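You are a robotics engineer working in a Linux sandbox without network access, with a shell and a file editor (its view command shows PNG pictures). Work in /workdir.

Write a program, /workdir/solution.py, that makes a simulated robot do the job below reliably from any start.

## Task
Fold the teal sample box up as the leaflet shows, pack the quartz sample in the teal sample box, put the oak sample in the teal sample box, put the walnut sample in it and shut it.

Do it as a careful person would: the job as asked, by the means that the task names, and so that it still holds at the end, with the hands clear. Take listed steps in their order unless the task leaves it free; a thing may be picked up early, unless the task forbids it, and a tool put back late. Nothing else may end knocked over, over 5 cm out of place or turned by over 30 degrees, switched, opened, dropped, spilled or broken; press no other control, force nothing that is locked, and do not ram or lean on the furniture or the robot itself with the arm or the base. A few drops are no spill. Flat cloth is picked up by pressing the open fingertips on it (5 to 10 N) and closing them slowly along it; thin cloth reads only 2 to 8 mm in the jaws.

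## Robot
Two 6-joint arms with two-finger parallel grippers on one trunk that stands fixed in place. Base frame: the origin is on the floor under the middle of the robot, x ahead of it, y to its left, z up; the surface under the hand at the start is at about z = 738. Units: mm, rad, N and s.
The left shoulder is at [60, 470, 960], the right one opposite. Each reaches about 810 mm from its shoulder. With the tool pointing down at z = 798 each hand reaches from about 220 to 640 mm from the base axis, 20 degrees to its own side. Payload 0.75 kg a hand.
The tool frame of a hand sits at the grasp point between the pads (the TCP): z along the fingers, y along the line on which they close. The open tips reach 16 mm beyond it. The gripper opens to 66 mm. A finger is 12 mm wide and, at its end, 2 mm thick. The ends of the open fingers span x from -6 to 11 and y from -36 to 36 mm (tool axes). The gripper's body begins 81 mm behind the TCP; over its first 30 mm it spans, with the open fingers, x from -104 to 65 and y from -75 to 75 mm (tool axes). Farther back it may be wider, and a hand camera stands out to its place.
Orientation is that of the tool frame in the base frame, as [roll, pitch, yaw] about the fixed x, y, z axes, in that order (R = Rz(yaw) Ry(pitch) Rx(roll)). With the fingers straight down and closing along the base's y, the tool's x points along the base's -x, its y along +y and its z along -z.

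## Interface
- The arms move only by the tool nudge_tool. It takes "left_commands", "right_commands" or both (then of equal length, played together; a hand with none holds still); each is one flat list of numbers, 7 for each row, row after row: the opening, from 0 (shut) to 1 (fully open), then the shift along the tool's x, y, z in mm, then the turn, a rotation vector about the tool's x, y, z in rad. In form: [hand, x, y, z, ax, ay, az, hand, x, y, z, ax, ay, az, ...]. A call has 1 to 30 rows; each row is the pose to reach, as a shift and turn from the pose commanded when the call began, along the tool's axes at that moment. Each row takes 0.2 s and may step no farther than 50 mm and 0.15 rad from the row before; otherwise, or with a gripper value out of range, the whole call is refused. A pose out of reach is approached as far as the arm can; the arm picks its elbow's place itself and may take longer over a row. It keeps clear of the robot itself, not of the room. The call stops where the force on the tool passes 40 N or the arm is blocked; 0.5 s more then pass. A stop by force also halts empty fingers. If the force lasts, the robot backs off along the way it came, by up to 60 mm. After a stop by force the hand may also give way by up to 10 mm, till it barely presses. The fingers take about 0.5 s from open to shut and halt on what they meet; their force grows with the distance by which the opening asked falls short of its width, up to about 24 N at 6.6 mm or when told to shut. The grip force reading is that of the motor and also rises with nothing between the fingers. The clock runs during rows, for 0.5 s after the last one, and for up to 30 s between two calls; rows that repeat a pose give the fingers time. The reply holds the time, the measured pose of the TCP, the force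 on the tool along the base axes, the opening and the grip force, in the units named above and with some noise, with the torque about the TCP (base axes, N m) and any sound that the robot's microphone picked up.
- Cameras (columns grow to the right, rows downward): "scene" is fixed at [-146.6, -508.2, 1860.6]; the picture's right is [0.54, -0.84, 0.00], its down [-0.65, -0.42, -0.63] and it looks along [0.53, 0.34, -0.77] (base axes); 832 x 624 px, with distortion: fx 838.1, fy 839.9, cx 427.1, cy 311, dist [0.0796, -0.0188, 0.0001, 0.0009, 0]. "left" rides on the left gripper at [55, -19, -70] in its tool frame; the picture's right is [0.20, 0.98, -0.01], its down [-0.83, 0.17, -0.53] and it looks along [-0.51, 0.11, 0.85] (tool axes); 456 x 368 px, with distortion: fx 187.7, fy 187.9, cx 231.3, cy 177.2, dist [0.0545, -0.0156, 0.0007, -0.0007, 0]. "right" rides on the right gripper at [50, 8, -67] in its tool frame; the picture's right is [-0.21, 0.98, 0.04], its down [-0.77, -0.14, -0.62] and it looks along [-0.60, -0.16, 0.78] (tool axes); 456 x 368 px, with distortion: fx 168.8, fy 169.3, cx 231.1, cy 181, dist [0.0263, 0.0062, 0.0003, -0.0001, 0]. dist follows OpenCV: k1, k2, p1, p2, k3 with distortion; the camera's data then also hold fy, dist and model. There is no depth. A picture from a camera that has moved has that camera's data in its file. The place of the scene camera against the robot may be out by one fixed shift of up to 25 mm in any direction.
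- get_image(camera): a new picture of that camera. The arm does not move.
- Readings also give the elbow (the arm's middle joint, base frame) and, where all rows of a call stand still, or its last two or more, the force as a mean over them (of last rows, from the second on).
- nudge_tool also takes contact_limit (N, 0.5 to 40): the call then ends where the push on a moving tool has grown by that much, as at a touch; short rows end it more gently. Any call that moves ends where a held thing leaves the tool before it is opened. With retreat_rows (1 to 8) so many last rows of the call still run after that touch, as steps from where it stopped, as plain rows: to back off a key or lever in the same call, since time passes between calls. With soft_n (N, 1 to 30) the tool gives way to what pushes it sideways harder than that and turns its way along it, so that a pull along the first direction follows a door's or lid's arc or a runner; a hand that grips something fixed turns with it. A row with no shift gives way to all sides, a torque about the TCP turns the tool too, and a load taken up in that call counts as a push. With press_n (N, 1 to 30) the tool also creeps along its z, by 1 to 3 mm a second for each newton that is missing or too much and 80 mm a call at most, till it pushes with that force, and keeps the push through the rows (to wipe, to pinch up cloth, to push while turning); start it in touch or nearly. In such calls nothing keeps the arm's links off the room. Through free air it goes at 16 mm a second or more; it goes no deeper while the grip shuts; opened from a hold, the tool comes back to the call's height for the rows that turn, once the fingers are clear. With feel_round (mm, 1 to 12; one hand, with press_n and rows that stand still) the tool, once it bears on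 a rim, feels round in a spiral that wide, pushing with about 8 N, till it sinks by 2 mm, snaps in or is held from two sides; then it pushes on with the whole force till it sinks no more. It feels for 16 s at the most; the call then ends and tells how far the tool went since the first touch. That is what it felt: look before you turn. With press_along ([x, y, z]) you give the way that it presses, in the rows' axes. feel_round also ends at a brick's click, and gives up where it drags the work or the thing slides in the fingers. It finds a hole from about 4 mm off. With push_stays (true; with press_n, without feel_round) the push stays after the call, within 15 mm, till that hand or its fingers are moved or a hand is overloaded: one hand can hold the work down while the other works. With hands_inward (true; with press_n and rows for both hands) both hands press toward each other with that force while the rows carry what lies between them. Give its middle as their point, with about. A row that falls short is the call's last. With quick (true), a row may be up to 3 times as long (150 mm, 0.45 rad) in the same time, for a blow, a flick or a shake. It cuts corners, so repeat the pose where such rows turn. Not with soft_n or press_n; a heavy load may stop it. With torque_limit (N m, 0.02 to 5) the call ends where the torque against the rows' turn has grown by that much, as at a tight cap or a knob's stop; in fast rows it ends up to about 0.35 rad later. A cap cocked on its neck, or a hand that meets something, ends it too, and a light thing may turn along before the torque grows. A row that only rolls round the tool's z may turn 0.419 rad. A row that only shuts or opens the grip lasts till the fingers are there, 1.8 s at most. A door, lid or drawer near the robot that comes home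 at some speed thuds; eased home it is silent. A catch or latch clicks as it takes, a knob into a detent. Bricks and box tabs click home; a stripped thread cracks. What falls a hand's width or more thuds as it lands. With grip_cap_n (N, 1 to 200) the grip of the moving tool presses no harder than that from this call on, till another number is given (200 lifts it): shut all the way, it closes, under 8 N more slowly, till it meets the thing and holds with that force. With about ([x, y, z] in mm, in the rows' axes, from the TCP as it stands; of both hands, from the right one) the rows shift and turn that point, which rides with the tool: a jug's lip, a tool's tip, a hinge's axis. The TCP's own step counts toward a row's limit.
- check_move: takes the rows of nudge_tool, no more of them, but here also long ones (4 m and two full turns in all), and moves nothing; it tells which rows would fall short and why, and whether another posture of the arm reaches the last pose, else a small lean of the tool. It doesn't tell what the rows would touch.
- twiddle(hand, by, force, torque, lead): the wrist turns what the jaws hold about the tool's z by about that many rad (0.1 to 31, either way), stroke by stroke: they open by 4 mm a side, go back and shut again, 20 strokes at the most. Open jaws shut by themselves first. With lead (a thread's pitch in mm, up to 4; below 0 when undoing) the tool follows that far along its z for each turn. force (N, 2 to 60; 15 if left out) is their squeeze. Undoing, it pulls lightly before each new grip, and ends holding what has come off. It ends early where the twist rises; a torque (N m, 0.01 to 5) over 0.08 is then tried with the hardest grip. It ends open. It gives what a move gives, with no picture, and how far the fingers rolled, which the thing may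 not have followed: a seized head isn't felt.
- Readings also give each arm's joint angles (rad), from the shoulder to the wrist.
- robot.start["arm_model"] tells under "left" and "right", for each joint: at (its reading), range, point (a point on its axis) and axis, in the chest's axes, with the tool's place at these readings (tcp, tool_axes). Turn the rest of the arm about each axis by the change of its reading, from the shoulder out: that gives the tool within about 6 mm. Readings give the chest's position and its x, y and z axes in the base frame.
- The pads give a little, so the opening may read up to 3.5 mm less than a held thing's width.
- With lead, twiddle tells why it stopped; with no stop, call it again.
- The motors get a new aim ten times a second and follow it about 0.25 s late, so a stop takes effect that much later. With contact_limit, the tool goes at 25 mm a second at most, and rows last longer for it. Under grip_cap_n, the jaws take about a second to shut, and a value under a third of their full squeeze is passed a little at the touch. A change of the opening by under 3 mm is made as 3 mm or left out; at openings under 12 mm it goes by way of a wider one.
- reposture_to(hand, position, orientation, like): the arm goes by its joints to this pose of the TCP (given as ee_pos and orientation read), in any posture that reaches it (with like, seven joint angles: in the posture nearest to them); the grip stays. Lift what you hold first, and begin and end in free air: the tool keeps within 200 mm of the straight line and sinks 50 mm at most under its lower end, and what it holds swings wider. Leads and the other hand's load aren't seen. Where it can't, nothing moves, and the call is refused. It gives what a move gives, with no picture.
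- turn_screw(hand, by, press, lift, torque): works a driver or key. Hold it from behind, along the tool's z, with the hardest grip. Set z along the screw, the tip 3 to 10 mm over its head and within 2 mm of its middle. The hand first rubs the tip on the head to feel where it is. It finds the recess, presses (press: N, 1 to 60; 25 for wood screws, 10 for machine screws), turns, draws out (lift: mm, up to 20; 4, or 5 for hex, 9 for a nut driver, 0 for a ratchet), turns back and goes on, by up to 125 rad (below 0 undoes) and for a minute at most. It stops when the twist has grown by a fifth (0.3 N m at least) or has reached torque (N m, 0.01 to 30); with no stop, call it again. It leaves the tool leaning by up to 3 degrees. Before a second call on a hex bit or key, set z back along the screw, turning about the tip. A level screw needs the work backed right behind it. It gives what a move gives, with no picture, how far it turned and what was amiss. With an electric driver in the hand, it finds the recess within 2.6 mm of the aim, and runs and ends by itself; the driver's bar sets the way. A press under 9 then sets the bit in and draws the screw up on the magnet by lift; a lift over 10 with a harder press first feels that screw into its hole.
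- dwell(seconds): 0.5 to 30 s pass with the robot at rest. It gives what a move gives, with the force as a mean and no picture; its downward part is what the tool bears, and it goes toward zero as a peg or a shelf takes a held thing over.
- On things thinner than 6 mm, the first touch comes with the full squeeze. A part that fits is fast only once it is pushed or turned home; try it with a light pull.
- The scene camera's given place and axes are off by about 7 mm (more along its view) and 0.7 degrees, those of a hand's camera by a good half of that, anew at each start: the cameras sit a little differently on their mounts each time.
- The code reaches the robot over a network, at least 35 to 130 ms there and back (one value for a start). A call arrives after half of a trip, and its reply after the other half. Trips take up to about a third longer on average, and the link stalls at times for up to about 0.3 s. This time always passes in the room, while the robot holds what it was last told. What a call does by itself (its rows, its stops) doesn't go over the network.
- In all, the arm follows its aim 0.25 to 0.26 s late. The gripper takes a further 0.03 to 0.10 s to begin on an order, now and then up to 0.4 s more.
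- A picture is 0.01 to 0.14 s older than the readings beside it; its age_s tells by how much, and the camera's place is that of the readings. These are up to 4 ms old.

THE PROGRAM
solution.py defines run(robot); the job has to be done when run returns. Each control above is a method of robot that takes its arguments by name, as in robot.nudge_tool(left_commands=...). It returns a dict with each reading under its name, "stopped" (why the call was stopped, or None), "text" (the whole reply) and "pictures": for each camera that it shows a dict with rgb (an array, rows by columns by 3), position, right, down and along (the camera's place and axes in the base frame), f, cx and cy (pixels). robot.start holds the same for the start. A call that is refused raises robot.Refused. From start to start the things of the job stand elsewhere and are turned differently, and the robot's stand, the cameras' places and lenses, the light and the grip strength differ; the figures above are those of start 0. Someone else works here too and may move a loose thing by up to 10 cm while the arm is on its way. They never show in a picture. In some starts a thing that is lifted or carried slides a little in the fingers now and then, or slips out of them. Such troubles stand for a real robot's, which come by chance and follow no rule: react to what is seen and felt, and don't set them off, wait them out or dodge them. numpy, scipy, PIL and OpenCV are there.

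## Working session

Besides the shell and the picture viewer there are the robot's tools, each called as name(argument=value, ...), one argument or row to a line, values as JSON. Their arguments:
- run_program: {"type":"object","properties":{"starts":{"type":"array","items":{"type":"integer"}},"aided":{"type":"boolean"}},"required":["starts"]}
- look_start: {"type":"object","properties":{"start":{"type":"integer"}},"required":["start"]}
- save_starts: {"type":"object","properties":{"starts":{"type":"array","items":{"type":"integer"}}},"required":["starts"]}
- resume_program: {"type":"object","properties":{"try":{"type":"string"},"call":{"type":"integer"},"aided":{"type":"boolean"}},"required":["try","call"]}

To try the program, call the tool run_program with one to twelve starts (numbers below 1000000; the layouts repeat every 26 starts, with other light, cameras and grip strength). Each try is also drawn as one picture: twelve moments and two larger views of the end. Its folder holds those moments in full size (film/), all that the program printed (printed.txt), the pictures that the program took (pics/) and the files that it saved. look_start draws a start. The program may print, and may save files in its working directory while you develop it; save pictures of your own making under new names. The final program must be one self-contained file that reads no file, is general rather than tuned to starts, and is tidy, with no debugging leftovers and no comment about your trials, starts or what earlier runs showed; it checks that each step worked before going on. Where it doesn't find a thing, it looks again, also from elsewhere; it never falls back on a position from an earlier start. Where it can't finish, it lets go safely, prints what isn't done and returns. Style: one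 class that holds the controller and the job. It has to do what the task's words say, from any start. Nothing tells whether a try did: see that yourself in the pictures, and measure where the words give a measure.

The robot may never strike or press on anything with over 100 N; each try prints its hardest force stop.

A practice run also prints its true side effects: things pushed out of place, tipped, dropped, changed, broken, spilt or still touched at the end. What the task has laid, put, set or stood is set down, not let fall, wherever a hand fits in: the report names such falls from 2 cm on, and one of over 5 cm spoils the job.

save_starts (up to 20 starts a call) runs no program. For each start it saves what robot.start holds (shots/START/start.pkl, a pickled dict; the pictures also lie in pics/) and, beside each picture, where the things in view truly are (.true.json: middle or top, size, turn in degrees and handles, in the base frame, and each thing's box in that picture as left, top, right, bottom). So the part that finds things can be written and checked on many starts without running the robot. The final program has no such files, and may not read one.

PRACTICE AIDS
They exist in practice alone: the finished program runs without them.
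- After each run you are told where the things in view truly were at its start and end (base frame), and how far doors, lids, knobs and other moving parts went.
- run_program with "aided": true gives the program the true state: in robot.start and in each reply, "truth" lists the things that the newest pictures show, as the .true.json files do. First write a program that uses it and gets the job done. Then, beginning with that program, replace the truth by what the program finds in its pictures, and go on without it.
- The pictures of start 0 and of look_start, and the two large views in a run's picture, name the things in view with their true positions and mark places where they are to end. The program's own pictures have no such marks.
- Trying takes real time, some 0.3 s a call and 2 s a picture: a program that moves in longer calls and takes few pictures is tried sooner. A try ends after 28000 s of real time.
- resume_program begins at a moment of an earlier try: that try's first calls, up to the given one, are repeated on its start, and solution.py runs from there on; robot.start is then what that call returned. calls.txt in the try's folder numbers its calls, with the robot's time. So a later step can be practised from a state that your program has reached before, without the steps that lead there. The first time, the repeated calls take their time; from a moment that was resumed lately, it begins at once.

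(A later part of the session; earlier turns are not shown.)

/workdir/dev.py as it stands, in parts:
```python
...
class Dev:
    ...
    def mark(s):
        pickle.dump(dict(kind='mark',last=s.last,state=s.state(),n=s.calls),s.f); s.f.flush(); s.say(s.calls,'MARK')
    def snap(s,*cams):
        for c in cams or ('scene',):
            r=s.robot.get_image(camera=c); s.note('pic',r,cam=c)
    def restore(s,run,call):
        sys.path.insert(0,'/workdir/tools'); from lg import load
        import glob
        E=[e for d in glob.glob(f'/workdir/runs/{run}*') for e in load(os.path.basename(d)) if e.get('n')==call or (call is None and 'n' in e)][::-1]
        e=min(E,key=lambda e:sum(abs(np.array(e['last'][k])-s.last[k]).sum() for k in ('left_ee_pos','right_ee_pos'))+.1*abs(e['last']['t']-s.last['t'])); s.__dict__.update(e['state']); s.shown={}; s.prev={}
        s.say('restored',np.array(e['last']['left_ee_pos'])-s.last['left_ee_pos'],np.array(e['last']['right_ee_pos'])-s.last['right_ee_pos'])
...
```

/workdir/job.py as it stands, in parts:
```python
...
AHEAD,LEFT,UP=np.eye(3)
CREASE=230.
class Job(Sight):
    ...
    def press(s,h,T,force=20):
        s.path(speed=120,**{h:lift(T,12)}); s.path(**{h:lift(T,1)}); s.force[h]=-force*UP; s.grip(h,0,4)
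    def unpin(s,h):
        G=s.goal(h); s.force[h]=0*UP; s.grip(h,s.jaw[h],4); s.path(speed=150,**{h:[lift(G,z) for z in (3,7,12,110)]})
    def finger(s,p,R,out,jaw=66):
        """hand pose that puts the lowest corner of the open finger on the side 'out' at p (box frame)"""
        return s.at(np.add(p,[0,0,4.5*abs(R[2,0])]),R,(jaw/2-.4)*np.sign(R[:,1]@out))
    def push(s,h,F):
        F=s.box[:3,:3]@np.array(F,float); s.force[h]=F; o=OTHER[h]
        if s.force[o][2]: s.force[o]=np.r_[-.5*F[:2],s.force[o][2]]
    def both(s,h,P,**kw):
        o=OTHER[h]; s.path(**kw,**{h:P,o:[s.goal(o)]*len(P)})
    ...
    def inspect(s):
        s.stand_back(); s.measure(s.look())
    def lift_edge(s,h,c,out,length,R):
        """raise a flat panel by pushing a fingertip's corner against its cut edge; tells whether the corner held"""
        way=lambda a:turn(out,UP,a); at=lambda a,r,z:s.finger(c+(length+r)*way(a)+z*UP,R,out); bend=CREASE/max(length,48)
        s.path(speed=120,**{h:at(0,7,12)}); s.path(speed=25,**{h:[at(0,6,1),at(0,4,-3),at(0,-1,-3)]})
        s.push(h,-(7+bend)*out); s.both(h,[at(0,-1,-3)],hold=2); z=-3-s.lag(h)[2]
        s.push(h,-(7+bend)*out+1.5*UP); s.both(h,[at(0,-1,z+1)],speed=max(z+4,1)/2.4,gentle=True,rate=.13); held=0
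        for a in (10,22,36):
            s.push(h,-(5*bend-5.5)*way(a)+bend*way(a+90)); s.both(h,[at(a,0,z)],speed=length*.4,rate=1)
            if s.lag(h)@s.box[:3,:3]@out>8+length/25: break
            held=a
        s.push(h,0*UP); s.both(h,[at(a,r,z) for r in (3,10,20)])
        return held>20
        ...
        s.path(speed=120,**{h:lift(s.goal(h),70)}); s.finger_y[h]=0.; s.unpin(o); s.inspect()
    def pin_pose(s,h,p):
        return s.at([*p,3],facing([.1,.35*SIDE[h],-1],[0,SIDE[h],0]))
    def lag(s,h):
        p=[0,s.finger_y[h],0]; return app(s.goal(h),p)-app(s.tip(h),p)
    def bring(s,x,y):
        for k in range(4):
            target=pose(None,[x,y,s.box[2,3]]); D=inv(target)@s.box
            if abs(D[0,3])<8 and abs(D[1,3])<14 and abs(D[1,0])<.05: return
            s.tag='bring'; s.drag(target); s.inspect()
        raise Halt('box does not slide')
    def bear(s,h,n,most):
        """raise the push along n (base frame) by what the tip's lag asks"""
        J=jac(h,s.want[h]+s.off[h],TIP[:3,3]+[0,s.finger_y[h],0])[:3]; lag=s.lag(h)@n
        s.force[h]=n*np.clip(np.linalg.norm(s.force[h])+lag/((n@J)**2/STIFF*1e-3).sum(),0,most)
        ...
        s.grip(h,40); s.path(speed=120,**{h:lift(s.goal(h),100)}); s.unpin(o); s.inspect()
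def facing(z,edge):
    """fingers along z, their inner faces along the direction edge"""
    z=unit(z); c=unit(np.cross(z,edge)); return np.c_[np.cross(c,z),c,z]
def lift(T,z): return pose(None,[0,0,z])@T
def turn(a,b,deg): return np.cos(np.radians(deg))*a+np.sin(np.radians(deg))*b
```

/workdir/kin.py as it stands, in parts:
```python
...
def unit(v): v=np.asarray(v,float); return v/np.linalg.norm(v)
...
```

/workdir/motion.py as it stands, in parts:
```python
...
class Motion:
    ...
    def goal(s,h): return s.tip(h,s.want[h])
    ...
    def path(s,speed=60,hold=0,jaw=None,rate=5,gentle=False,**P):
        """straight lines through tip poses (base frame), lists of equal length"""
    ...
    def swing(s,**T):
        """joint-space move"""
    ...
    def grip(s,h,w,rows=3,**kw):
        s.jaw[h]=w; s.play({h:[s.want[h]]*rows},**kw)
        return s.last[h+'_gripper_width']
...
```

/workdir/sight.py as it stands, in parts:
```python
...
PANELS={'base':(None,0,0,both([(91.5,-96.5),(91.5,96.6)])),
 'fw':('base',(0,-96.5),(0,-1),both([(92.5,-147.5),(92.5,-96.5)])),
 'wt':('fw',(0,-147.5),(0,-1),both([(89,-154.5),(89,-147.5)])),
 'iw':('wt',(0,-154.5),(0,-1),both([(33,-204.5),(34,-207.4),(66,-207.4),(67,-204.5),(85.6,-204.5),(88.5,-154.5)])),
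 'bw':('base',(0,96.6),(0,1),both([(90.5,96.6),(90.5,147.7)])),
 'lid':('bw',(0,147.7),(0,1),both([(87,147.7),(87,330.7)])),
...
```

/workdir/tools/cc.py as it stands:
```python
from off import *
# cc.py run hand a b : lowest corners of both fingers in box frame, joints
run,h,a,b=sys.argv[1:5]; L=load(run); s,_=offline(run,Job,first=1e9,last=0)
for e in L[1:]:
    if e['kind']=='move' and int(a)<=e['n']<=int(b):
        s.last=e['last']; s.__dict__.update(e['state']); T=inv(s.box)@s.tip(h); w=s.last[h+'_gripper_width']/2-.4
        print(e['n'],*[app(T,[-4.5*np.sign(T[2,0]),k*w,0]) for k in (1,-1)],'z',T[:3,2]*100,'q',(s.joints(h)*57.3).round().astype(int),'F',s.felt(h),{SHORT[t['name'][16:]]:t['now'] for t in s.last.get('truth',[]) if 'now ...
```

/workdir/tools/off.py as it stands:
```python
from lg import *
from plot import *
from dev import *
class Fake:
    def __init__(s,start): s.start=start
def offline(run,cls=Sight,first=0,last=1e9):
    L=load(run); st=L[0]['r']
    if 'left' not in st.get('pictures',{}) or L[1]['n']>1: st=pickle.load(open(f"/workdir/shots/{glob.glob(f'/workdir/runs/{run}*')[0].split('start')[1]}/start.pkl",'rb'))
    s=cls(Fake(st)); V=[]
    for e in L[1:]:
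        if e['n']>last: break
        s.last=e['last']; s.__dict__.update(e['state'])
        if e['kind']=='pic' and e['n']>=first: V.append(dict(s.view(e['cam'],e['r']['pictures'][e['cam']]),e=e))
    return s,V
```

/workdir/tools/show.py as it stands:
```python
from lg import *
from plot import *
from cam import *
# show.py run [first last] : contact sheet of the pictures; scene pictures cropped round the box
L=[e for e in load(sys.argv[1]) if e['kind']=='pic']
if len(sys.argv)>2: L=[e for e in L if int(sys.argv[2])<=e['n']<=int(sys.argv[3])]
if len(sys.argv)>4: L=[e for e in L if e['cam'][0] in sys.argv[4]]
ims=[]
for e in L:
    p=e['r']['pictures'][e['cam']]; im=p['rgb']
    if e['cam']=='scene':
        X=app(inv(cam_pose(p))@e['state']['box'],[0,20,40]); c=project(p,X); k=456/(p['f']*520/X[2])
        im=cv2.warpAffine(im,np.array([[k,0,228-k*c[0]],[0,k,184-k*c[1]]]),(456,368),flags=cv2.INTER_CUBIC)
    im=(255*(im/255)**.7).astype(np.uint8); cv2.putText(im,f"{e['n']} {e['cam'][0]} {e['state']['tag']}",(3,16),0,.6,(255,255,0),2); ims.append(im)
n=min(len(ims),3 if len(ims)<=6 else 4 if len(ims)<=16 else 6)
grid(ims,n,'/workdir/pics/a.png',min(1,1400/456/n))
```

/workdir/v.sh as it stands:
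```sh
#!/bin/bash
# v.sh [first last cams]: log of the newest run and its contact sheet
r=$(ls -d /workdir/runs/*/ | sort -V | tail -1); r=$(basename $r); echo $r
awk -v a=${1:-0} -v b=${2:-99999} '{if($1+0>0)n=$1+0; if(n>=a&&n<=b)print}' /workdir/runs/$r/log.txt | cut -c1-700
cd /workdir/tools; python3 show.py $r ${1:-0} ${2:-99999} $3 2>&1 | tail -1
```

```bash
cd /workdir && ./v.sh
```

```text
056_start19
restored [ 0.1 -0.2  0. ] [ 0.1 -0.2  0.1]
346 Rbe L(127 113 87.7|-1 -1 -1|w0 F1 -1 -3) R(93 -25 88.1|1 0 0|w50 F4 4 -6) Rs=89 Rbe=-24 wt=84 iw=95 fw=90 Ls=89 Lbe=-12
350 Rbe L(68 57 29.3|2 -2 1|w0 F4 -3 -10) Rbe=161
351 Rbe L(59 119 26.4|1 1 -2|w0 F1 0 -4) Rbe=85
   fold {'fw': 90, 'wt': 84, 'iw': 95, 'Ls': 89, 'Lfe': 90, 'Lbe': -12, 'Rs': 89, 'Rfe': 90, 'Rbe': 85} box [439.7   5.1 748.7] -0.3
363 Lbe L(-63 61 28.1|3 1 0|w0 F-1 1 6) Lbe=148
364 Lbe L(-57 117 28.1|1 -1 0|w0 F-1 2 3) Lbe=78
   fold {'fw': 90, 'wt': 84, 'iw': 95, 'Ls': 90, 'Lfe': 90, 'Lbe': 78, 'Rs': 89, 'Rfe': 90, 'Rbe': 85} box [439.7   4.9 748.7] -0.4
371 MARK
375 bring L(-43 174 1.3|7 9 0|w0 F-1 -5 -13) R(-51 -135 3.2|-3 5 2|w0 F2 0 -12) bx=-14 by=-70
376 bring L(-47 168 1.2|12 13 0|w0 F-2 -7 -15) R(-48 -141 3.3|-3 4 2|w0 F3 0 -12) by=-76
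   fold {'fw': 90, 'wt': 83, 'iw': 96, 'Ls': 90, 'Lfe': 90, 'Lbe': 78, 'Rs': 89, 'Rfe': 90, 'Rbe': 84} box [425.8 -72.  748.7] 1.2
384 bring L(-26 249 70.1|-1 -1 -1|w0 F0 0 -0) R(-23 -55 72.7|2 0 1|w0 F2 2 -8) bx=0 by=-0
387 bring L(-25 249 1.1|5 6 0|w0 F0 -4 -9) R(-34 -62 3.4|3 0 2|w0 F0 1 -12) bx=-2
388 bring L(-26 248 1.2|9 11 0|w0 F-1 -6 -13) R(-36 -64 3.3|4 -2 2|w0 F0 2 -10) by=-3
   fold {'fw': 90, 'wt': 83, 'iw': 96, 'Ls': 90, 'Lfe': 90, 'Lbe': 78, 'Rs': 89, 'Rfe': 90, 'Rbe': 84} box [422.9 -74.9 748.7] 0.9
395 MARK
396 Rw L(94 210 85.5|0 -1 -2|w66 F3 -1 -3) R(-31 149 92.2|0 0 1|w0 F2 3 -7) by=0
399 Rw R(-45 175 5.2|0 0 1|w0 F6 11 -15) bx=-0
404 Rw L(101 214 13.8|2 2 0|w66 F-14 1 8) Rw=4
405 Rw L(99 216 19.8|0 3 0|w66 F-21 1 12) R(-45 176 5.0|0 1 1|w0 F13 7 -34) Rw=11 bx=3 by=2
406 Rw L(98 217 24.4|1 4 -4|w66 F-21 0 6) Rw=18
407 Rw L(49 181 21.5|-43 -32 -15|w66 F-1 0 -2) Rw=4
412 Rw L(75 213 22.6|-9 -12 4|w66 F-3 2 5) R(-46 177 4.9|-1 2 1|w0 F5 3 -30) bx=8 by=5 byaw=3
   fold {'fw': 90, 'wt': 83, 'iw': 96, 'Ls': 90, 'Lfe': 90, 'Lbe': 78, 'Rs': 89, 'Rfe': 90, 'Rbe': 84, 'Rw': 4} box [430.6 -69.7 748.7] 4.2
429 Lw L(-92 216 82.7|1 -2 0|w66 F-3 4 6) R(54 137 94.8|1 0 0|w0 F5 6 -9) bx=0 by=0 byaw=-0
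437 Lw L(-102 212 11.1|-3 0 -1|w66 F12 4 14) R(50 175 6.3|5 0 2|w0 F-8 -1 -24) by=2
438 Lw L(-96 217 16.2|3 4 -2|w66 F13 6 17) R(52 173 6.3|7 -2 2|w0 F-12 -1 -24) Lw=7 bx=-3 byaw=-3
439 Lw L(-91 224 19.5|7 11 -7|w66 F16 -3 13) Lw=12 bx=-8 by=4 byaw=-5
440 Lw L(-58 232 36.5|34 20 1|w66 F-11 14 27) R(51 173 6.4|6 -2 2|w0 F-9 2 -27) Lw=0
441 Lw L(-109 212 47.8|-1 -1 1|w66 F-3 4 6) R(51 173 6.2|6 -2 2|w0 F-1 1 -26) bx=-9
456 Lw R(48 175 117.6|3 1 4|w0 F-4 -4 3) bx=-11
   fold {'fw': 90, 'wt': 83, 'iw': 96, 'Ls': 90, 'Lfe': 90, 'Lbe': 78, 'Rs': 89, 'Rfe': 90, 'Rbe': 84, 'Rw': 4} box [419.  -66.4 748.7] -1.5
462 flap L(1 351 79.5|1 1 1|w66 F-3 1 4) R(2 170 83.6|2 0 1|w0 F9 16 -18) bx=0 by=0 byaw=-0
470 flap L(14 348 18.7|1 4 -1|w66 F-13 -15 19) R(2 170 5.2|2 0 1|w0 F3 16 -30) flap=9
471 flap L(13 345 30.1|1 3 2|w66 F-7 -18 11) flap=25
472 flap L(14 336 44.0|1 -1 7|w66 F-3 -17 -1) flap=47
473 flap L(13 354 47.3|1 1 -1|w66 F-7 3 10) R(2 170 5.3|2 0 1|w0 F2 4 -29) flap=20
477 flap L(0 325 23.6|1 -3 3|w66 F-7 -2 22) R(2 170 5.3|2 0 1|w0 F2 8 -29) flap=48
478 flap L(0 309 31.8|0 -3 1|w66 F-4 -2 8) flap=76
479 flap L(-1 292 29.5|-1 0 -1|w66 F-5 -3 9) flap=106
480 flap L(-1 277 20.7|-1 1 -2|w66 F-1 -4 -2) flap=140
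481 flap L(-1 270 8.1|0 1 -1|w66 F4 -4 -19) R(2 170 5.4|2 0 1|w0 F4 9 -31) flap=172
485 flap L(1 314 28.5|1 0 0|w66 F2 -1 -6) R(2 170 5.4|2 0 1|w0 F2 4 -27) flap=101
   fold {'fw': 90, 'wt': 83, 'iw': 96, 'flap': 101, 'Ls': 90, 'Lfe': 90, 'Lbe': 78, 'Rs': 89, 'Rfe': 90, 'Rbe': 84, 'Rw': 4} box [419.2 -65.9 748.7] -1.5
492 MARK
```

```bash
cd /workdir/tools; python3 cc.py 056_start19 left 400 416 Rw; python3 cc.py 056_start19 left 433 441 Lw;python3 cc.py 056_start19 left 466 472 flap; python3 cc.py 056_start19 right 398 400; python3 cc.py 056_start19 right 431 433
```

```text
400 [135.8 228.1  68.2] [ 73.  228.2  84.6] z [-24.1 -29.9 -92.3] q [ 26  55  46  23  86 -61] F [ 2.5 -1.  -3.3] {'Rw': 0.1}
401 [133.  227.7  12.8] [ 77.1 203.6  35.2] z [-23.3 -31.3 -92.1] q [ 27  61  44  23  81 -40] F [-0.8  0.3 -1.9] {'Rw': 0.1}
402 [128.6 228.    0.3] [ 72.5 203.7  22.8] z [-24.  -30.2 -92.3] q [ 27  62  46  23  79 -40] F [-3.3  1.6  0.3] {'Rw': 1.1}
403 [127.6 229.5   0.6] [ 71.6 204.8  22.9] z [-23.7 -29.9 -92.4] q [ 27  61  47  23  79 -40] F [-13.8   0.4   3. ] {'Rw': 1.6}
404 [127.  230.5   1.9] [ 71.  205.5  24.2] z [-23.5 -29.8 -92.5] q [ 27  60  48  23  79 -39] F [-13.8   0.4   8.4] {'Rw': 3.6}
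405 [125.2 232.4   7.9] [ 69.4 207.3  30.3] z [-24.1 -29.2 -92.6] q [ 27  60  48  23  80 -39] F [-21.5   0.5  12.4] {'Rw': 11.4}
406 [123.5 233.4  12.4] [ 67.8 208.   35. ] z [-24.5 -28.9 -92.5] q [ 27  59  48  22  80 -39] F [-21.   -0.1   6.2] {'Rw': 17.8}
407 [ 74.9 196.1   8. ] [ 19.9 173.6  34.1] z [-32.5 -25.9 -90.9] q [ 32  58  51  24  81 -37] F [-0.7  0.4 -1.9] {'Rw': 3.5}
408 [133.5 231.5  33.3] [ 78.  206.   55.3] z [-22.4 -31.2 -92.4] q [ 27  58  45  23  82 -38] F [-1.   0.5  0.8] {'Rw': 3.5}
409 [136.5 228.6  11.2] [ 73.5 227.8  27.1] z [-23.  -29.1 -92.9] q [ 26  59  49  22  79 -63] F [ 2.7 -1.4 -6.7] {'Rw': 3.5}
410 [125.4 228.6   0.4] [ 62.2 228.9  16.1] z [-23.2 -29.6 -92.6] q [ 27  57  55  23  75 -65] F [-1.4  0.6  2.6] {'Rw': 3.9}
411 [125.1 228.6   1.1] [ 61.6 229.   16.2] z [-22.2 -29.9 -92.8] q [ 27  57  56  23  74 -66] F [-7.1  1.8  6.4] {'Rw': 4.8}
412 [106.7 216.5  16.6] [ 42.5 218.6  25.9] z [-14.7 -29.6 -94.4] q [ 30  49  67  22  65 -67] F [-2.6  1.7  4.8] {'Rw': 4.3}
413 [ 91.6 218.9  27.7] [ 26.8 220.7  30.7] z [ -5.2 -29.6 -95.4] q [ 32  42  79  20  55 -67] F [0.  0.1 0.9] {'Rw': 4.3}
414 [ 70.5 219.9  25.4] [  5.6 221.6  26.4] z [ -2.3 -29.4 -95.6] q [ 33  39  86  20  50 -67] F [-2.4  1.8  4.5] {'Rw': 4.3}
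415 [ 55.7 224.1  16.1] [ -9.2 225.4  17.2] z [ -2.2 -29.5 -95.5] q [ 34  38  91  21  46 -68] F [-4.9  3.6  5.7] {'Rw': 4.3}
416 [ 52.2 229.2   1.8] [-12.2 229.2   4.5] z [ -4.  -32.9 -94.4] q [ 33  39  93  26  44 -71] F [  4.2  -3.1 -10.8] {'Rw': 4.3}
433 [-73.7 227.5  85.4] [-136.5  228.1   69. ] z [ 23.9 -30.4 -92.2] q [ 54  11 124  -7  23 -26] F [ 1.  -1.3 -1.1] {'Lw': 0.2}
434 [-78.1 203.6  35.2] [-133.8  228.2   12.6] z [ 24.5 -29.4 -92.4] q [ 56  21 124 -16  15 -38] F [ 2.9 -3.7 -8.7] {'Lw': 0.2}
435 [-76.3 201.9  21.7] [-131.5  228.    -1. ] z [ 23.9 -29.9 -92.4] q [ 55  23 124 -17  13 -39] F [ 13.2 -13.4 -24.8] {'Lw': 0.2}
436 [-73.7 201.5  21.8] [-129.3  226.7   -1. ] z [ 24.1 -30.2 -92.2] q [ 55  23 123 -16  13 -39] F [ 20.3  -7.  -17.9] {'Lw': 0.1}
437 [-71.9 203.8  21.6] [-127.7  228.8   -0.8] z [ 24.  -29.4 -92.5] q [ 55  23 123 -16  13 -40] F [11.3  4.5 14.4] {'Lw': 0.2}
438 [-66.1 208.4  26.9] [-122.   233.2    4.2] z [ 24.8 -28.8 -92.5] q [ 54  22 123 -16  14 -40] F [12.9  6.6 16.7] {'Lw': 6.7}
439 [-60.5 215.3  29.8] [-116.8  239.8    7.8] z [ 24.5 -27.5 -93. ] q [ 53  22 123 -13  16 -43] F [16.3 -1.8 13.5] {'Lw': 11.9}
440 [-28.4 225.2  48.2] [-84.2 247.2  23.6] z [ 29.3 -28.1 -91.4] q [ 49  20 122 -15  16 -44] F [-11.9  13.6  27.3] {'Lw': 0.1}
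441 [-79.5 203.3  58.4] [-134.8  228.4   35.7] z [ 24.1 -30.2 -92.2] q [ 56  17 124 -12  19 -43] F [-2.9  4.2  6.1] {'Lw': 0.1}
466 [ -3.5 378.1  11.8] [ 20.9 322.4  34.4] z [ 29.7 -24.4 -92.3] q [ 21  22 122  27  18  24] F [-4.   1.8  2.7] {'flap': 0.1}
467 [ -3.3 376.4  -0.2] [ 22.6 321.   22.4] z [ 29.8 -23.8 -92.4] q [ 22  24 122  28  16  24] F [ 11.3  -9.  -19.8] {'flap': 0.1}
468 [ -2.3 375.   -0.1] [ 23.4 319.6  22.7] z [ 30.5 -24.  -92.2] q [ 22  24 122  28  15  24] F [  5.5 -17.6 -13.6] {'flap': 0.0}
469 [ -2.4 374.9  -0. ] [ 22.3 318.9  22.5] z [ 30.2 -23.7 -92.3] q [ 22  24 122  27  16  24] F [-10.9  -8.8  17.5] {'flap': 0.2}
470 [ -2.2 374.3   6.6] [ 21.8 318.1  29.2] z [ 30.2 -24.2 -92.2] q [ 22  23 122  27  17  24] F [-13.1 -14.8  18.8] {'flap': 9.2}
471 [ -2.6 371.1  17.7] [ 21.5 315.1  40.9] z [ 30.5 -25.  -91.9] q [ 22  21 122  25  18  26] F [ -7.3 -17.8  11. ] {'flap': 24.8}
472 [ -2.2 361.9  31.2] [ 21.6 306.1  55.3] z [ 31.3 -26.2 -91.3] q [ 24  19 121  24  19  29] F [ -3.6 -16.5  -0.9] {'flap': 46.7}
398 [-45.1 170.3  13. ] [-44.3 170.3  13.1] z [  8.9  32.1 -94.3] q [ 59  61  46   7  56 146] F [ 2.3  4.9 -9.3] {}
399 [-44.9 170.4   3.8] [-44.1 170.4   3.8] z [  9.   32.1 -94.3] q [ 59  62  46   7  55 146] F [  5.5  10.6 -14.6] {}
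400 [-44.2 171.1   3.4] [-43.4 171.1   3.5] z [  9.4  32.8 -94. ] q [ 59  62  46   7  54 146] F [  1.    2.6 -28.3] {}
431 [ 47.8 170.5  14.4] [ 48.6 170.4  14.6] z [ 26.4  47.5 -83.9] q [ 53  67  38  10  45 136] F [ 13.2  20.  -22.7] {}
432 [ 48.4 171.4   4. ] [ 49.2 171.3   4.2] z [ 28.4  48.9 -82.5] q [ 53  67  41  11  40 136] F [  8.8  13.6 -17.9] {}
433 [ 48.7 171.4   3.9] [ 49.5 171.3   4.1] z [ 28.8  49.2 -82.2] q [ 53  67  41  11  40 136] F [  3.7   6.4 -32.4] {}
```

```bash
cd /workdir && python3 - <<'E'
t=open('job.py').read()
a=t.index("    def lift_edge(s"); b=t.index("    def pin_pose(")
new='''    def lift_edge(s,h,c,out,length,R,push):
        """raise a flat panel by pushing a fingertip's corner against its cut edge; tells whether the corner held"""
        way=lambda a:turn(out,UP,a); at=lambda a,r,z:s.finger(c+(length+r)*way(a)+z*UP,R,out); bend=CREASE/length; first=min(push,11)
        s.path(speed=120,**{h:at(0,7,12)}); s.path(speed=25,**{h:[at(0,6,1),at(0,4,-3),at(0,-1,-3)]})
        s.push(h,-first*out); s.both(h,[at(0,-1,-3)],hold=2); z=-3-s.lag(h)[2]
        s.push(h,-first*out+1.5*UP); s.both(h,[at(0,-1,z+1)],speed=max(z+4,1)/2.4,gentle=True,rate=.13)
        for steps in ((7,),(16,26,36)):
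            a=steps[-1]; s.push(h,-push*way(a-3)+bend*way(a+90)); s.both(h,[at(b,0,z) for b in steps],speed=length*.4,rate=.1)
            held=s.lag(h)@s.box[:3,:3]@out<8+length/25
            if not held: break
        s.push(h,0*UP); s.both(h,[at(a,r,z) for r in (3,10,20)])
        return held
    def fold_flat(s,name,h,along,z0,z1,pin,most,push=16):
        """fold a panel that lies on the table up and far over, so that it stays upright"""
        _,c,out,P=PANELS[name]; out=np.array([*out,0.]); edge=abs(np.cross(out,UP)); c=np.array([*c,0.])+along*edge; o=OTHER[h]
        length={'fw':108,'bw':235}.get(name) or (np.array(P)@out[:2]).max()-c@out; way=lambda a:turn(out,UP,a); s.tag=name; bend=CREASE/length
        low=-edge*np.sign(edge@z0); hand=lambda a:facing(unit(z0)+min(a/80,1)*(unit(z1)-unit(z0)),low)
        def at(a,extra=0):
            R=hand(a); d=unit(unit(edge*(R[:,2]@edge)-R[:,2])+.07*out); E=c+length*way(a)-1.5*way(a+90)
            return s.finger(E+extra*out-(d*min(12,(E[2]+1)/d[2]) if d@way(a+90)>0 else 12*way(a)),R,out)
        s.finger_y[h]=32.6*np.sign(hand(0)[:,1]@out); s.jaw={h:66.,o:0.}; P=s.pin_pose(o,pin); s.swing(**{o:lift(P,80),h:lift(at(s.fold[name],8),70)}); s.press(o,P,22)
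        if s.fold[name]>10 or s.lift_edge(h,c,out,length,facing(z0,low-.45*out),push):
            a=max(s.fold[name],8); s.path(speed=120,**{h:lift(at(a,10),12)}); s.path(speed=30,**{h:[at(a,10),at(a,-2)]})
            s.push(h,-4*out); s.both(h,[at(a,-2)],hold=1)
            for b in np.linspace(a,most,int((most-a)/35)+2)[1:]:
                s.push(h,bend*way(b+80)-3*out*(b<70)); s.both(h,[at(x,-2*(b<70)) for x in np.linspace(a,b,5)[1:]]); a=b
            for k in range(3*(most>140)):
                s.bear(h,s.box[:3,:3]@way(a+90),16); s.grip(h,66,2)
            s.push(h,0*UP); s.both(h,[at(x) for x in np.linspace(most,.4*most,7)[1:]])
        s.path(speed=120,**{h:lift(s.goal(h),70)}); s.finger_y[h]=0.; s.unpin(o); s.inspect()
'''
t=t[:a]+new+t[b:]
t=t.replace("np.r_[-.5*F[:2]","np.r_[-.4*F[:2]")
open('job.py','w').write(t)
E
cat > solution.py <<'E'
import sys; sys.path.insert(0,'/workdir')
from dev import *
@guarded
def run(s):
    s.restore('056',492); s.quiet=2
    s.bring(415,-110); s.mark()
    for k in range(4):
        if s.fold['Rw']<80: s.fold_flat('Rw','left',208,(-.24,-.3,-.92),(0,-.3,-.95),(-55,190),170)
    for k in range(4):
        if s.fold['Lw']<80: s.fold_flat('Lw','left',208,(.24,-.3,-.92),(0,-.3,-.95),(45,180),170)
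    s.mark()
E
```

```text
(no output)
```

resume_program(
  try="056_start19",
  call=492,
  aided=true,
)

```text
start 19: the program ran to its end; ended at 986 s after 108 calls; force stops 0; side effects: none; picture: runs/057_start19/film.png
truly, at the start (base frame, mm): teal sample box middle [288.0, -67.0, 750.0], turned 15.0 degrees; quartz sample middle [581.0, -213.0, 759.0], turned -159.0 degrees; teal sample box inside top [288.0, -65.0, 752.0], turned 15.0 degrees; oak sample middle [245.0, -330.0, 759.0], turned 161.0 degrees; walnut sample middle [474.0, -443.0, 759.0], turned 27.0 degrees; teal sample box right side middle [402.0, -37.0, 750.0], turned to 0.0 degrees (shut 90.0, open 0.0); teal sample box right back ear middle [370.0, 81.0, 750.0], turned to 0.0 degrees (shut 90.0, open 0.0); teal sample box back wall middle [257.0, 51.0, 750.0], turned to -0.0 degrees (shut 90.0, open 0.0); teal sample box right front ear middle [433.0, -156.0, 750.0], turned to -0.0 degrees (shut 90.0, open 0.0); teal sample box front wall middle [319.0, -185.0, 750.0], turned to -0.0 degrees (shut 90.0, open 0.0); teal sample box left side middle [175.0, -97.0, 750.0], turned to 0.0 degrees (shut 90.0, open 0.0); teal sample box right lid wing middle [330.0, 195.0, 750.0], turned to 0.0 degrees (shut 90.0, open 0.0); teal sample box wall top middle [327.0, -213.0, 750.0], turned to -0.0 degrees (shut 90.0, open 0.0); teal sample box lid middle [227.0, 165.0, 750.0], turned to 0.0 degrees (shut 90.0, open 0.0); teal sample box inner wall middle [334.0, -241.0, 750.0], turned to 0.0 degrees (shut 90.0, open 0.0); teal sample box left front ear middle [206.0, -215.0, 750.0], turned to -0.0 degrees (shut 90.0, open 0.0)
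truly, at the end (base frame, mm): teal sample box middle [406.0, -98.0, 750.0], turned -4.0 degrees; quartz sample middle [581.0, -213.0, 759.0], turned -159.0 degrees; teal sample box inside top [406.0, -96.0, 752.0], turned -4.0 degrees; oak sample middle [245.0, -330.0, 759.0], turned 161.0 degrees; walnut sample middle [474.0, -443.0, 759.0], turned 27.0 degrees; teal sample box wall top middle [400.0, -191.0, 802.0], turned to 83.2 degrees (shut 90.0, open 0.0); teal sample box inner wall middle [400.0, -187.0, 777.0], turned to 96.0 degrees (shut 90.0, open 0.0); teal sample box front wall middle [399.0, -195.0, 776.0], turned to 89.5 degrees (shut 90.0, open 0.0); teal sample box left back ear middle [349.0, 5.0, 776.0], turned to 78.0 degrees (shut 90.0, open 0.0); teal sample box back wall middle [414.0, 24.0, 750.0], turned to -0.0 degrees (shut 90.0, open 0.0); teal sample box right back ear middle [476.0, -7.0, 776.0], turned to 84.4 degrees (shut 90.0, open 0.0); teal sample box left lid wing middle [338.0, 150.0, 770.0], turned to 96.6 degrees (shut 90.0, open 0.0); teal sample box lid middle [422.0, 141.0, 750.0], turned to 0.0 degrees (shut 90.0, open 0.0); teal sample box left side middle [314.0, -92.0, 776.0], turned to 89.5 degrees (shut 90.0, open 0.0); teal sample box right lid wing middle [507.0, 138.0, 770.0], turned to 97.8 degrees (shut 90.0, open 0.0); teal sample box right side middle [498.0, -104.0, 776.0], turned to 89.2 degrees (shut 90.0, open 0.0)
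truly, parts that move: teal sample box right side turns from 90 (shut) to 0 (open) degrees: 0 at the start, 0 to 89.3 on the way, 89.2 at the end; teal sample box right back ear turns from 90 (shut) to 0 (open) degrees: 0 at the start, -24.3 to 161 on the way, 84.4 at the end; teal sample box back wall turns from 90 (shut) to 0 (open) degrees: -0 at the start, -0.5 to -0 on the way, -0 at the end; teal sample box right front ear turns from 90 (shut) to 0 (open) degrees: -0 at the start, -0 to -0 on the way, -0 at the end; teal sample box front wall turns from 90 (shut) to 0 (open) degrees: -0 at the start, -0 to 89.5 on the way, 89.5 at the end; teal sample box left side turns from 90 (shut) to 0 (open) degrees: 0 at the start, 0 to 89.6 on the way, 89.5 at the end; teal sample box right lid wing turns from 90 (shut) to 0 (open) degrees: 0 at the start, 0 to 172 on the way, 97.8 at the end; teal sample box wall top turns from 90 (shut) to 0 (open) degrees: -0 at the start, -0 to 83.8 on the way, 83.2 at the end
```

```bash
cd /workdir && ./v.sh
```

```text
057_start19
restored [ 0.1  0.2 -0.1] [0.  0.2 0. ]
493 bring L(-25 249 71.9|0 -1 0|w0 F0 0 -2) R(-23 -55 72.2|2 0 1|w0 F0 1 -5) wt=83 iw=96 fw=90 flap=101 Ls=90 Rs=89 Rw=4 Lbe=78
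496 bring L(-26 215 1.1|8 10 0|w0 F0 -6 -15) R(-29 -96 3.3|-2 4 2|w0 F1 -1 -9) by=-32
497 bring L(-30 209 0.9|14 15 -1|w0 F-2 -7 -14) R(-25 -102 3.4|-1 2 2|w0 F1 0 -8) by=-37
498 bring L(-42 198 1.0|7 8 -1|w0 F-2 -3 -15) R(-23 -102 3.5|2 -1 2|w0 F3 4 -13) by=-42
501 bring L(-20 154 150.8|0 -1 1|w66 F1 0 1) R(-18 -96 151.8|2 -1 2|w66 F0 1 1) Rbe=84
   fold {'fw': 90, 'wt': 83, 'iw': 96, 'flap': 100, 'Ls': 90, 'Lfe': 90, 'Lbe': 78, 'Rs': 89, 'Rfe': 90, 'Rbe': 84, 'Rw': 4} box [ 416.6 -107.4  748.7] -0.1
504 MARK
505 Rw L(96 200 86.7|-1 0 0|w66 F1 0 0) R(-43 170 90.2|2 0 1|w0 F3 6 -11) by=-0
514 Rw L(102 197 13.9|2 2 -2|w66 F-18 0 1) R(-53 192 5.0|2 2 1|w0 F7 2 -33) Rw=9
515 Rw L(76 186 34.4|-17 -9 -1|w66 F-11 -1 6) R(-54 192 4.9|1 2 1|w0 F6 -1 -30) Rw=62
516 Rw L(108 197 46.9|0 1 1|w66 F0 0 7) R(-54 191 4.9|1 1 1|w0 F1 2 -31) Rw=32
   fold {'fw': 90, 'wt': 83, 'iw': 96, 'flap': 100, 'Ls': 90, 'Lfe': 90, 'Lbe': 78, 'Rs': 89, 'Rfe': 90, 'Rbe': 84, 'Rw': 32} box [ 417.2 -106.2  748.7] 0.2
531 Rw L(88 208 16.9|2 0 2|w66 F-1 0 3) Rw=34
533 Rw L(66 206 30.7|-3 -2 2|w66 F-4 -2 -2) R(-54 189 4.7|1 -1 1|w0 F5 6 -33) Rw=72
534 Rw L(49 206 31.1|-1 -2 1|w66 F-7 2 2) Rw=98
535 Rw L(34 206 24.9|-1 -2 1|w66 F-2 -2 -8) R(-54 189 4.8|1 -1 1|w0 F4 5 -30) Rw=132
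536 Rw L(25 205 11.1|-1 -3 -1|w66 F0 -1 -7) R(-54 189 4.8|1 -1 1|w0 F1 2 -20) Rw=171
540 Rw L(70 208 26.5|1 0 -1|w66 F0 0 0) Rw=98
   fold {'fw': 90, 'wt': 83, 'iw': 96, 'flap': 100, 'Ls': 90, 'Lfe': 90, 'Lbe': 78, 'Rs': 89, 'Rfe': 90, 'Rbe': 84, 'Rw': 98} box [ 417.6 -105.6  748.7] 0.2
558 Lw L(-101 193 15.2|-1 -3 -1|w66 F13 7 17) R(49 178 5.3|4 -2 1|w0 F-4 5 -31) Lw=5
559 Lw L(-55 216 38.7|37 21 3|w66 F-5 7 17) Lw=1 bx=-2 by=3 byaw=-2
   fold {'fw': 90, 'wt': 83, 'iw': 96, 'flap': 100, 'Ls': 90, 'Lfe': 90, 'Lbe': 78, 'Rs': 89, 'Rfe': 90, 'Rbe': 84, 'Rw': 98} box [ 414.8 -103.   748.7] -1.9
569 Lw L(-93 200 85.5|0 -1 1|w66 F-1 2 1) R(57 138 99.4|1 -1 1|w0 F6 9 -12) bx=0 by=0 byaw=-0
578 Lw L(-101 193 18.0|-1 -2 2|w66 F17 1 6) R(48 180 5.3|3 0 1|w0 F-7 1 -28) Lw=11
579 Lw L(-93 199 31.3|-1 3 -4|w66 F12 7 16) R(49 179 5.4|4 -1 1|w0 F-7 1 -29) Lw=30 bx=-2 by=3 byaw=-2
580 Lw L(-110 194 45.5|-2 -1 -1|w66 F-6 9 16) R(49 180 5.5|4 0 1|w0 F3 5 -33) Lw=10
584 Lw L(-87 207 18.4|-4 -1 -1|w66 F7 1 13) Lw=29
585 Lw L(-72 206 30.5|-5 -2 1|w66 F8 0 2) Lw=59
586 Lw L(-49 205 30.9|-1 -3 1|w66 F7 0 -4) R(49 179 5.4|4 -1 1|w0 F2 8 -36) Lw=92
587 Lw L(-37 205 22.2|-3 -3 -1|w66 F7 0 -9) R(49 179 5.3|4 -1 1|w0 F-1 3 -31) Lw=123
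588 Lw L(-26 206 8.4|0 -3 -1|w66 F2 2 -7) R(49 179 5.6|4 -1 2|w0 F1 4 -27) Lw=169
592 Lw L(-70 207 28.0|0 -1 0|w66 F0 0 -2) Lw=97
   fold {'fw': 90, 'wt': 83, 'iw': 96, 'flap': 100, 'Ls': 90, 'Lfe': 90, 'Lbe': 78, 'Lw': 97, 'Rs': 89, 'Rfe': 90, 'Rbe': 84, 'Rw': 98} box [ 412.  -100.6  748.7] -4.3
600 MARK
```

```bash
cd /workdir && python3 - <<'E'
t=open('job.py').read()
b=t.index("def facing")
new='''    def shut_lid(s):
        h,o='left','right'; s.tag='shut'; foot=96.6*LEFT; way=lambda a:turn(LEFT,UP,a)
        def at(a,deep,gap=0):
            R=facing([.3,-np.interp(a,[30,90,180],[.7,.35,.4]),-1],-AHEAD); b=min(a,91); E=foot+51*way(b)+184*way(a)-(1.5+gap)*way(a+90)
            d=unit(-R[:,2]*[0,1,1]); return s.finger(E-(d*min(deep,E[2]/d[2]) if d@way(a+90)>0 else deep*way(a)),R,LEFT)
        a=s.fold['bw']+.78*s.fold['lid']; s.jaw={h:66.,o:66.}; s.finger_y[h]=32.6*np.sign(at(90,0)[:3,1]@LEFT)
        stop=s.at([0,-104,12],facing([0,.8,-1],-LEFT))
        s.swing(**{o:lift(stop,90),h:lift(at(a,-15,15),60)}); s.path(speed=100,**{o:[lift(stop,30),stop],h:[at(a,-15,15),at(a,20,12)]})
        s.force[h]=-2*LEFT; s.path(speed=80,**{h:[at(b,np.interp(b,[45,80],[20,35])) for b in np.linspace(a,90,8)]})
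        for b in (110,130,145,160,167,172,176,180,182):
            s.force[h]=s.box[:3,:3]@(-2*LEFT+1.5*way(b+90)); s.path(speed=50 if b<165 else 20,**{h:at(b,35)})
        s.snap('scene',o); s.force[h]=s.force[h]-10*UP; s.grip(h,66,3); s.snap('scene',o)
        s.force[h]=0*UP; s.grip(h,66,3); s.path(speed=30,**{h:at(172,35)}); s.path(speed=30,**{h:at(160,35)}); s.path(**{h:lift(s.goal(h),100)}); s.snap('scene',o)
'''
open('job.py','w').write(t[:b]+new+t[b:])
E
cat > solution.py <<'E'
import sys; sys.path.insert(0,'/workdir')
from dev import *
@guarded
def run(s):
    s.restore('057',600); s.quiet=2
    s.bring(415,-20); s.mark()
    for k in range(3):
        if s.fold['bw']<10: s.fold_flat('bw','left',0,(.3,-.24,-.92),(.2,-.2,-1),(0,-30),100,6)
    s.mark(); s.quiet=0
    s.shut_lid()
    s.mark()
E
```

```text
(no output)
```

resume_program(
  try="057_start19",
  call=600,
  aided=true,
)

```text
start 19: the program ran to its end; ended at 1198 s after 107 calls; force stops 0; side effects: sample box lid is still touched; sample box flap is still touched; picture: runs/058_start19/film.png
truly, at the start (base frame, mm): teal sample box middle [288.0, -67.0, 750.0], turned 15.0 degrees; quartz sample middle [581.0, -213.0, 759.0], turned -159.0 degrees; teal sample box inside top [288.0, -65.0, 752.0], turned 15.0 degrees; oak sample middle [245.0, -330.0, 759.0], turned 161.0 degrees; walnut sample middle [474.0, -443.0, 759.0], turned 27.0 degrees; teal sample box right side middle [402.0, -37.0, 750.0], turned to 0.0 degrees (shut 90.0, open 0.0); teal sample box right back ear middle [370.0, 81.0, 750.0], turned to 0.0 degrees (shut 90.0, open 0.0); teal sample box back wall middle [257.0, 51.0, 750.0], turned to -0.0 degrees (shut 90.0, open 0.0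); teal sample box right front ear middle [433.0, -156.0, 750.0], turned to -0.0 degrees (shut 90.0, open 0.0); teal sample box front wall middle [319.0, -185.0, 750.0], turned to -0.0 degrees (shut 90.0, open 0.0); teal sample box left side middle [175.0, -97.0, 750.0], turned to 0.0 degrees (shut 90.0, open 0.0); teal sample box right lid wing middle [330.0, 195.0, 750.0], turned to 0.0 degrees (shut 90.0, open 0.0); teal sample box wall top middle [327.0, -213.0, 750.0], turned to -0.0 degrees (shut 90.0, open 0.0); teal sample box lid middle [227.0, 165.0, 750.0], turned to 0.0 degrees (shut 90.0, open 0.0); teal sample box inner wall middle [334.0, -241.0, 750.0], turned to 0.0 degrees (shut 90.0, open 0.0); teal sample box left front ear middle [206.0, -215.0, 750.0], turned to -0.0 degrees (shut 90.0, open 0.0)
truly, at the end (base frame, mm): teal sample box middle [505.0, -39.0, 750.0], turned -5.0 degrees; quartz sample middle [581.0, -213.0, 759.0], turned -159.0 degrees; teal sample box inside top [505.0, -37.0, 752.0], turned -5.0 degrees; oak sample middle [245.0, -330.0, 759.0], turned 161.0 degrees; walnut sample middle [474.0, -443.0, 759.0], turned 27.0 degrees; teal sample box lid flap middle [506.0, -20.0, 951.0], turned to 114.1 degrees (shut 90.0, open 0.0); teal sample box lid middle [510.0, 31.0, 883.0], turned to 38.0 degrees (shut 90.0, open 0.0); teal sample box front wall middle [497.0, -135.0, 776.0], turned to 89.7 degrees (shut 90.0, open 0.0); teal sample box inner wall middle [497.0, -128.0, 778.0], turned to 104.8 degrees (shut 90.0, open 0.0); teal sample box wall top middle [497.0, -132.0, 802.0], turned to 74.1 degrees (shut 90.0, open 0.0); teal sample box left lid wing middle [424.0, 19.0, 878.0], turned to 96.3 degrees (shut 90.0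, open 0.0); teal sample box right lid wing middle [593.0, 5.0, 878.0], turned to 97.5 degrees (shut 90.0, open 0.0); teal sample box left side middle [413.0, -31.0, 776.0], turned to 88.6 degrees (shut 90.0, open 0.0); teal sample box back wall middle [513.0, 63.0, 775.0], turned to 76.5 degrees (shut 90.0, open 0.0); teal sample box left back ear middle [449.0, 60.0, 777.0], turned to 88.5 degrees (shut 90.0, open 0.0); teal sample box right back ear middle [576.0, 49.0, 777.0], turned to 88.5 degrees (shut 90.0, open 0.0)
truly, parts that move: teal sample box right side turns from 90 (shut) to 0 (open) degrees: 0 at the start, 0 to 89.3 on the way, 88.9 at the end; teal sample box right back ear turns from 90 (shut) to 0 (open) degrees: 0 at the start, 0 to 88.5 on the way, 88.5 at the end; teal sample box back wall turns from 90 (shut) to 0 (open) degrees: -0 at the start, -0.1 to 91.2 on the way, 76.5 at the end; teal sample box right front ear turns from 90 (shut) to 0 (open) degrees: -0 at the start, -0 to 89.6 on the way, 89.6 at the end; teal sample box front wall turns from 90 (shut) to 0 (open) degrees: -0 at the start, -0 to 90.5 on the way, 89.7 at the end; teal sample box left side turns from 90 (shut) to 0 (open) degrees: 0 at the start, 0 to 89.5 on the way, 88.6 at the end; teal sample box right lid wing turns from 90 (shut) to 0 (open) degrees: 0 at the start, 0 to 172 on the way, 97.5 at the end; teal sample box wall top turns from 90 (shut) to 0 (open) degrees: -0 at the start, -0 to 83.3 on the way, 74.1 at the end
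```

```bash
cd /workdir && ./v.sh
```

```text
058_start19
restored [-0.1  0.   0. ] [0.  0.  0.1]
601 bring L(-25 249 70.6|0 -1 -1|w0 F1 -1 -4) R(-23 -55 72.3|2 0 1|w0 F0 1 -4) wt=83 iw=96 fw=90 Lw=97 flap=100 Ls=90 Rw=98 Rs=89 Lbe=78
604 bring L(-46 323 1.5|0 -5 0|w0 F-2 4 -5) R(-11 12 3.3|13 -12 2|w0 F4 12 -23) bx=8 by=65 byaw=3
605 bring L(-47 328 1.8|0 -2 0|w0 F-2 2 -5) R(-13 18 3.4|21 -17 2|w0 F1 12 -20) by=69
609 bring L(-20 154 148.3|0 -1 -2|w66 F4 -5 -5) R(-18 -95 151.5|2 0 2|w66 F3 4 -5) Rbe=84
   fold {'fw': 90, 'wt': 83, 'iw': 96, 'flap': 100, 'Ls': 90, 'Lfe': 90, 'Lbe': 78, 'Lw': 96, 'Rs': 89, 'Rfe': 90, 'Rbe': 84, 'Rw': 98} box [423.9 -32.3 748.7] -1.2
613 bring L(-26 249 72.4|-1 -1 1|w0 F-2 3 3) R(-23 -55 72.3|2 0 1|w0 F1 2 -7) Rfe=90 bx=0 by=0 byaw=-0
616 bring L(-39 260 1.5|1 -1 0|w0 F-2 2 -4) R(-24 -52 3.3|9 -9 2|w0 F3 8 -19) by=3
617 bring L(-41 263 1.6|0 -1 0|w0 F-1 2 -4) R(-24 -49 3.3|17 -14 2|w0 F1 10 -20) by=6
   fold {'fw': 90, 'wt': 83, 'iw': 96, 'flap': 100, 'Ls': 90, 'Lfe': 90, 'Lbe': 78, 'Lw': 96, 'Rs': 89, 'Rfe': 90, 'Rbe': 84, 'Rw': 98} box [422.6 -26.7 748.7] -0.9
624 MARK
625 bw L(0 308 79.1|0 0 1|w66 F2 0 -2) R(2 -30 84.5|2 0 1|w0 F6 8 -14) by=-0
633 bw L(12 303 40.9|0 1 0|w66 F-8 -3 12) lid=5
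634 bw L(9 253 150.3|-3 -6 0|w66 F-6 0 12) lid=32
635 bw L(12 274 162.0|0 -1 0|w66 F-2 2 1) R(2 -30 5.0|2 0 1|w0 F3 4 -37) lid=6
639 bw L(0 243 145.9|0 -1 3|w66 F-6 0 13) R(2 -30 4.9|2 0 1|w0 F2 5 -34) lid=42
640 bw L(-8 134 217.3|-8 -10 2|w66 F-2 1 4) lid=9
   fold {'fw': 90, 'wt': 83, 'iw': 96, 'lid': 9, 'flap': 100, 'Ls': 90, 'Lfe': 90, 'Lbe': 78, 'Lw': 96, 'Rs': 89, 'Rfe': 90, 'Rbe': 84, 'Rw': 98} box [422.5 -26.9 748.7] -0.9
658 bw L(7 289 43.2|-5 -13 2|w66 F-1 1 5) lid=18
659 bw L(4 247 149.0|-8 -12 -2|w66 F-8 4 16) lid=37
660 bw L(12 274 162.2|0 -1 0|w66 F0 1 -0) R(2 -30 5.1|2 0 1|w0 F3 4 -36) lid=9
664 bw L(-4 236 144.2|-4 -7 1|w66 F-3 2 12) lid=38
665 bw L(-8 133 216.3|-8 -10 1|w66 F0 0 -1) lid=11
   fold {'fw': 90, 'wt': 83, 'iw': 96, 'lid': 11, 'flap': 100, 'Ls': 90, 'Lfe': 90, 'Lbe': 78, 'Lw': 96, 'Rs': 89, 'Rfe': 90, 'Rbe': 84, 'Rw': 98} box [422.7 -26.6 748.7] -0.7
675 bw L(0 307 78.8|0 -2 0|w66 F1 1 0) R(2 -30 84.6|2 0 2|w0 F5 7 -14) flap=98
680 bw L(13 309 11.8|0 6 3|w66 F16 -10 -24) lid=9
682 bw L(10 292 15.7|-3 -11 3|w66 F-4 1 8) lid=12
683 bw L(7 287 44.3|-5 -15 3|w66 F-2 2 4) lid=19
684 bw L(4 248 148.3|-8 -11 -2|w66 F-11 6 19) lid=39
685 bw L(12 274 161.8|0 -1 0|w66 F-3 3 4) R(0 -32 5.0|0 -2 1|w0 F6 8 -38) lid=13
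689 bw L(-5 236 143.2|-5 -8 0|w66 F-6 4 18) lid=40
690 bw L(-9 133 215.4|-9 -10 0|w66 F-3 3 6) R(0 -32 4.9|0 -2 1|w0 F5 8 -36) lid=12
   fold {'fw': 90, 'wt': 83, 'iw': 96, 'lid': 12, 'flap': 98, 'Ls': 89, 'Lfe': 90, 'Lbe': 78, 'Lw': 96, 'Rs': 89, 'Rfe': 90, 'Rbe': 84, 'Rw': 98} box [423.2 -25.4 748.7] -0.8
699 MARK
700 shut L(1 294 116.7|0 -2 0|w66 F-1 1 -2) R(-3 -103 106.8|1 0 0|w66 F4 3 -5)
701 shut L(-1 311 112.3|-1 -2 0|w66 F2 1 -0) R(0 -104 102.5|0 0 0|w66 F4 3 -6)
702 shut L(0 292 25.0|0 -1 -1|w66 F0 0 -3) R(1 -105 13.5|1 -1 1|w66 F11 11 -9) by=4
703 shut L(8 82 210.4|8 14 -2|w66 F-8 0 5) R(10 -113 12.2|10 -9 0|w66 F4 9 -4) lid=60 bw=18 bx=10 by=-8 bz=31 tilt=19
704 shut L(35 56 199.0|35 40 -5|w66 F-21 3 -2) R(22 -132 6.6|22 -28 -5|w66 F4 16 0) lid=63 bw=22 bx=34 by=-29 bz=26 byaw=-3 tilt=16
705 shut L(37 12 170.4|38 41 -9|w66 F-17 1 -10) R(24 -135 5.3|24 -31 -7|w66 F4 17 2) iw=105 wt=74 lid=9 bw=91 Lbe=109 bx=38 by=-31 bz=2 tilt=1
706 shut L(79 20 172.8|0 0 0|w66 F4 -4 -11) R(41 -156 5.9|0 0 0|w66 F1 1 -8) flap=114 lid=38 bw=76 Lbe=88 Rbe=88 bx=86 by=-16 bz=0 byaw=-5 !stopped in row 5 (left hand): the arm was blocked; the commanded pose is now the measured one
9999 EXC Halt('stopped in row 5 (left hand): the arm was blocked; the commanded pose is now the measured one') [('run', 10), ('shut_lid', 140), ('path', 122), ('play', 102)]
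```

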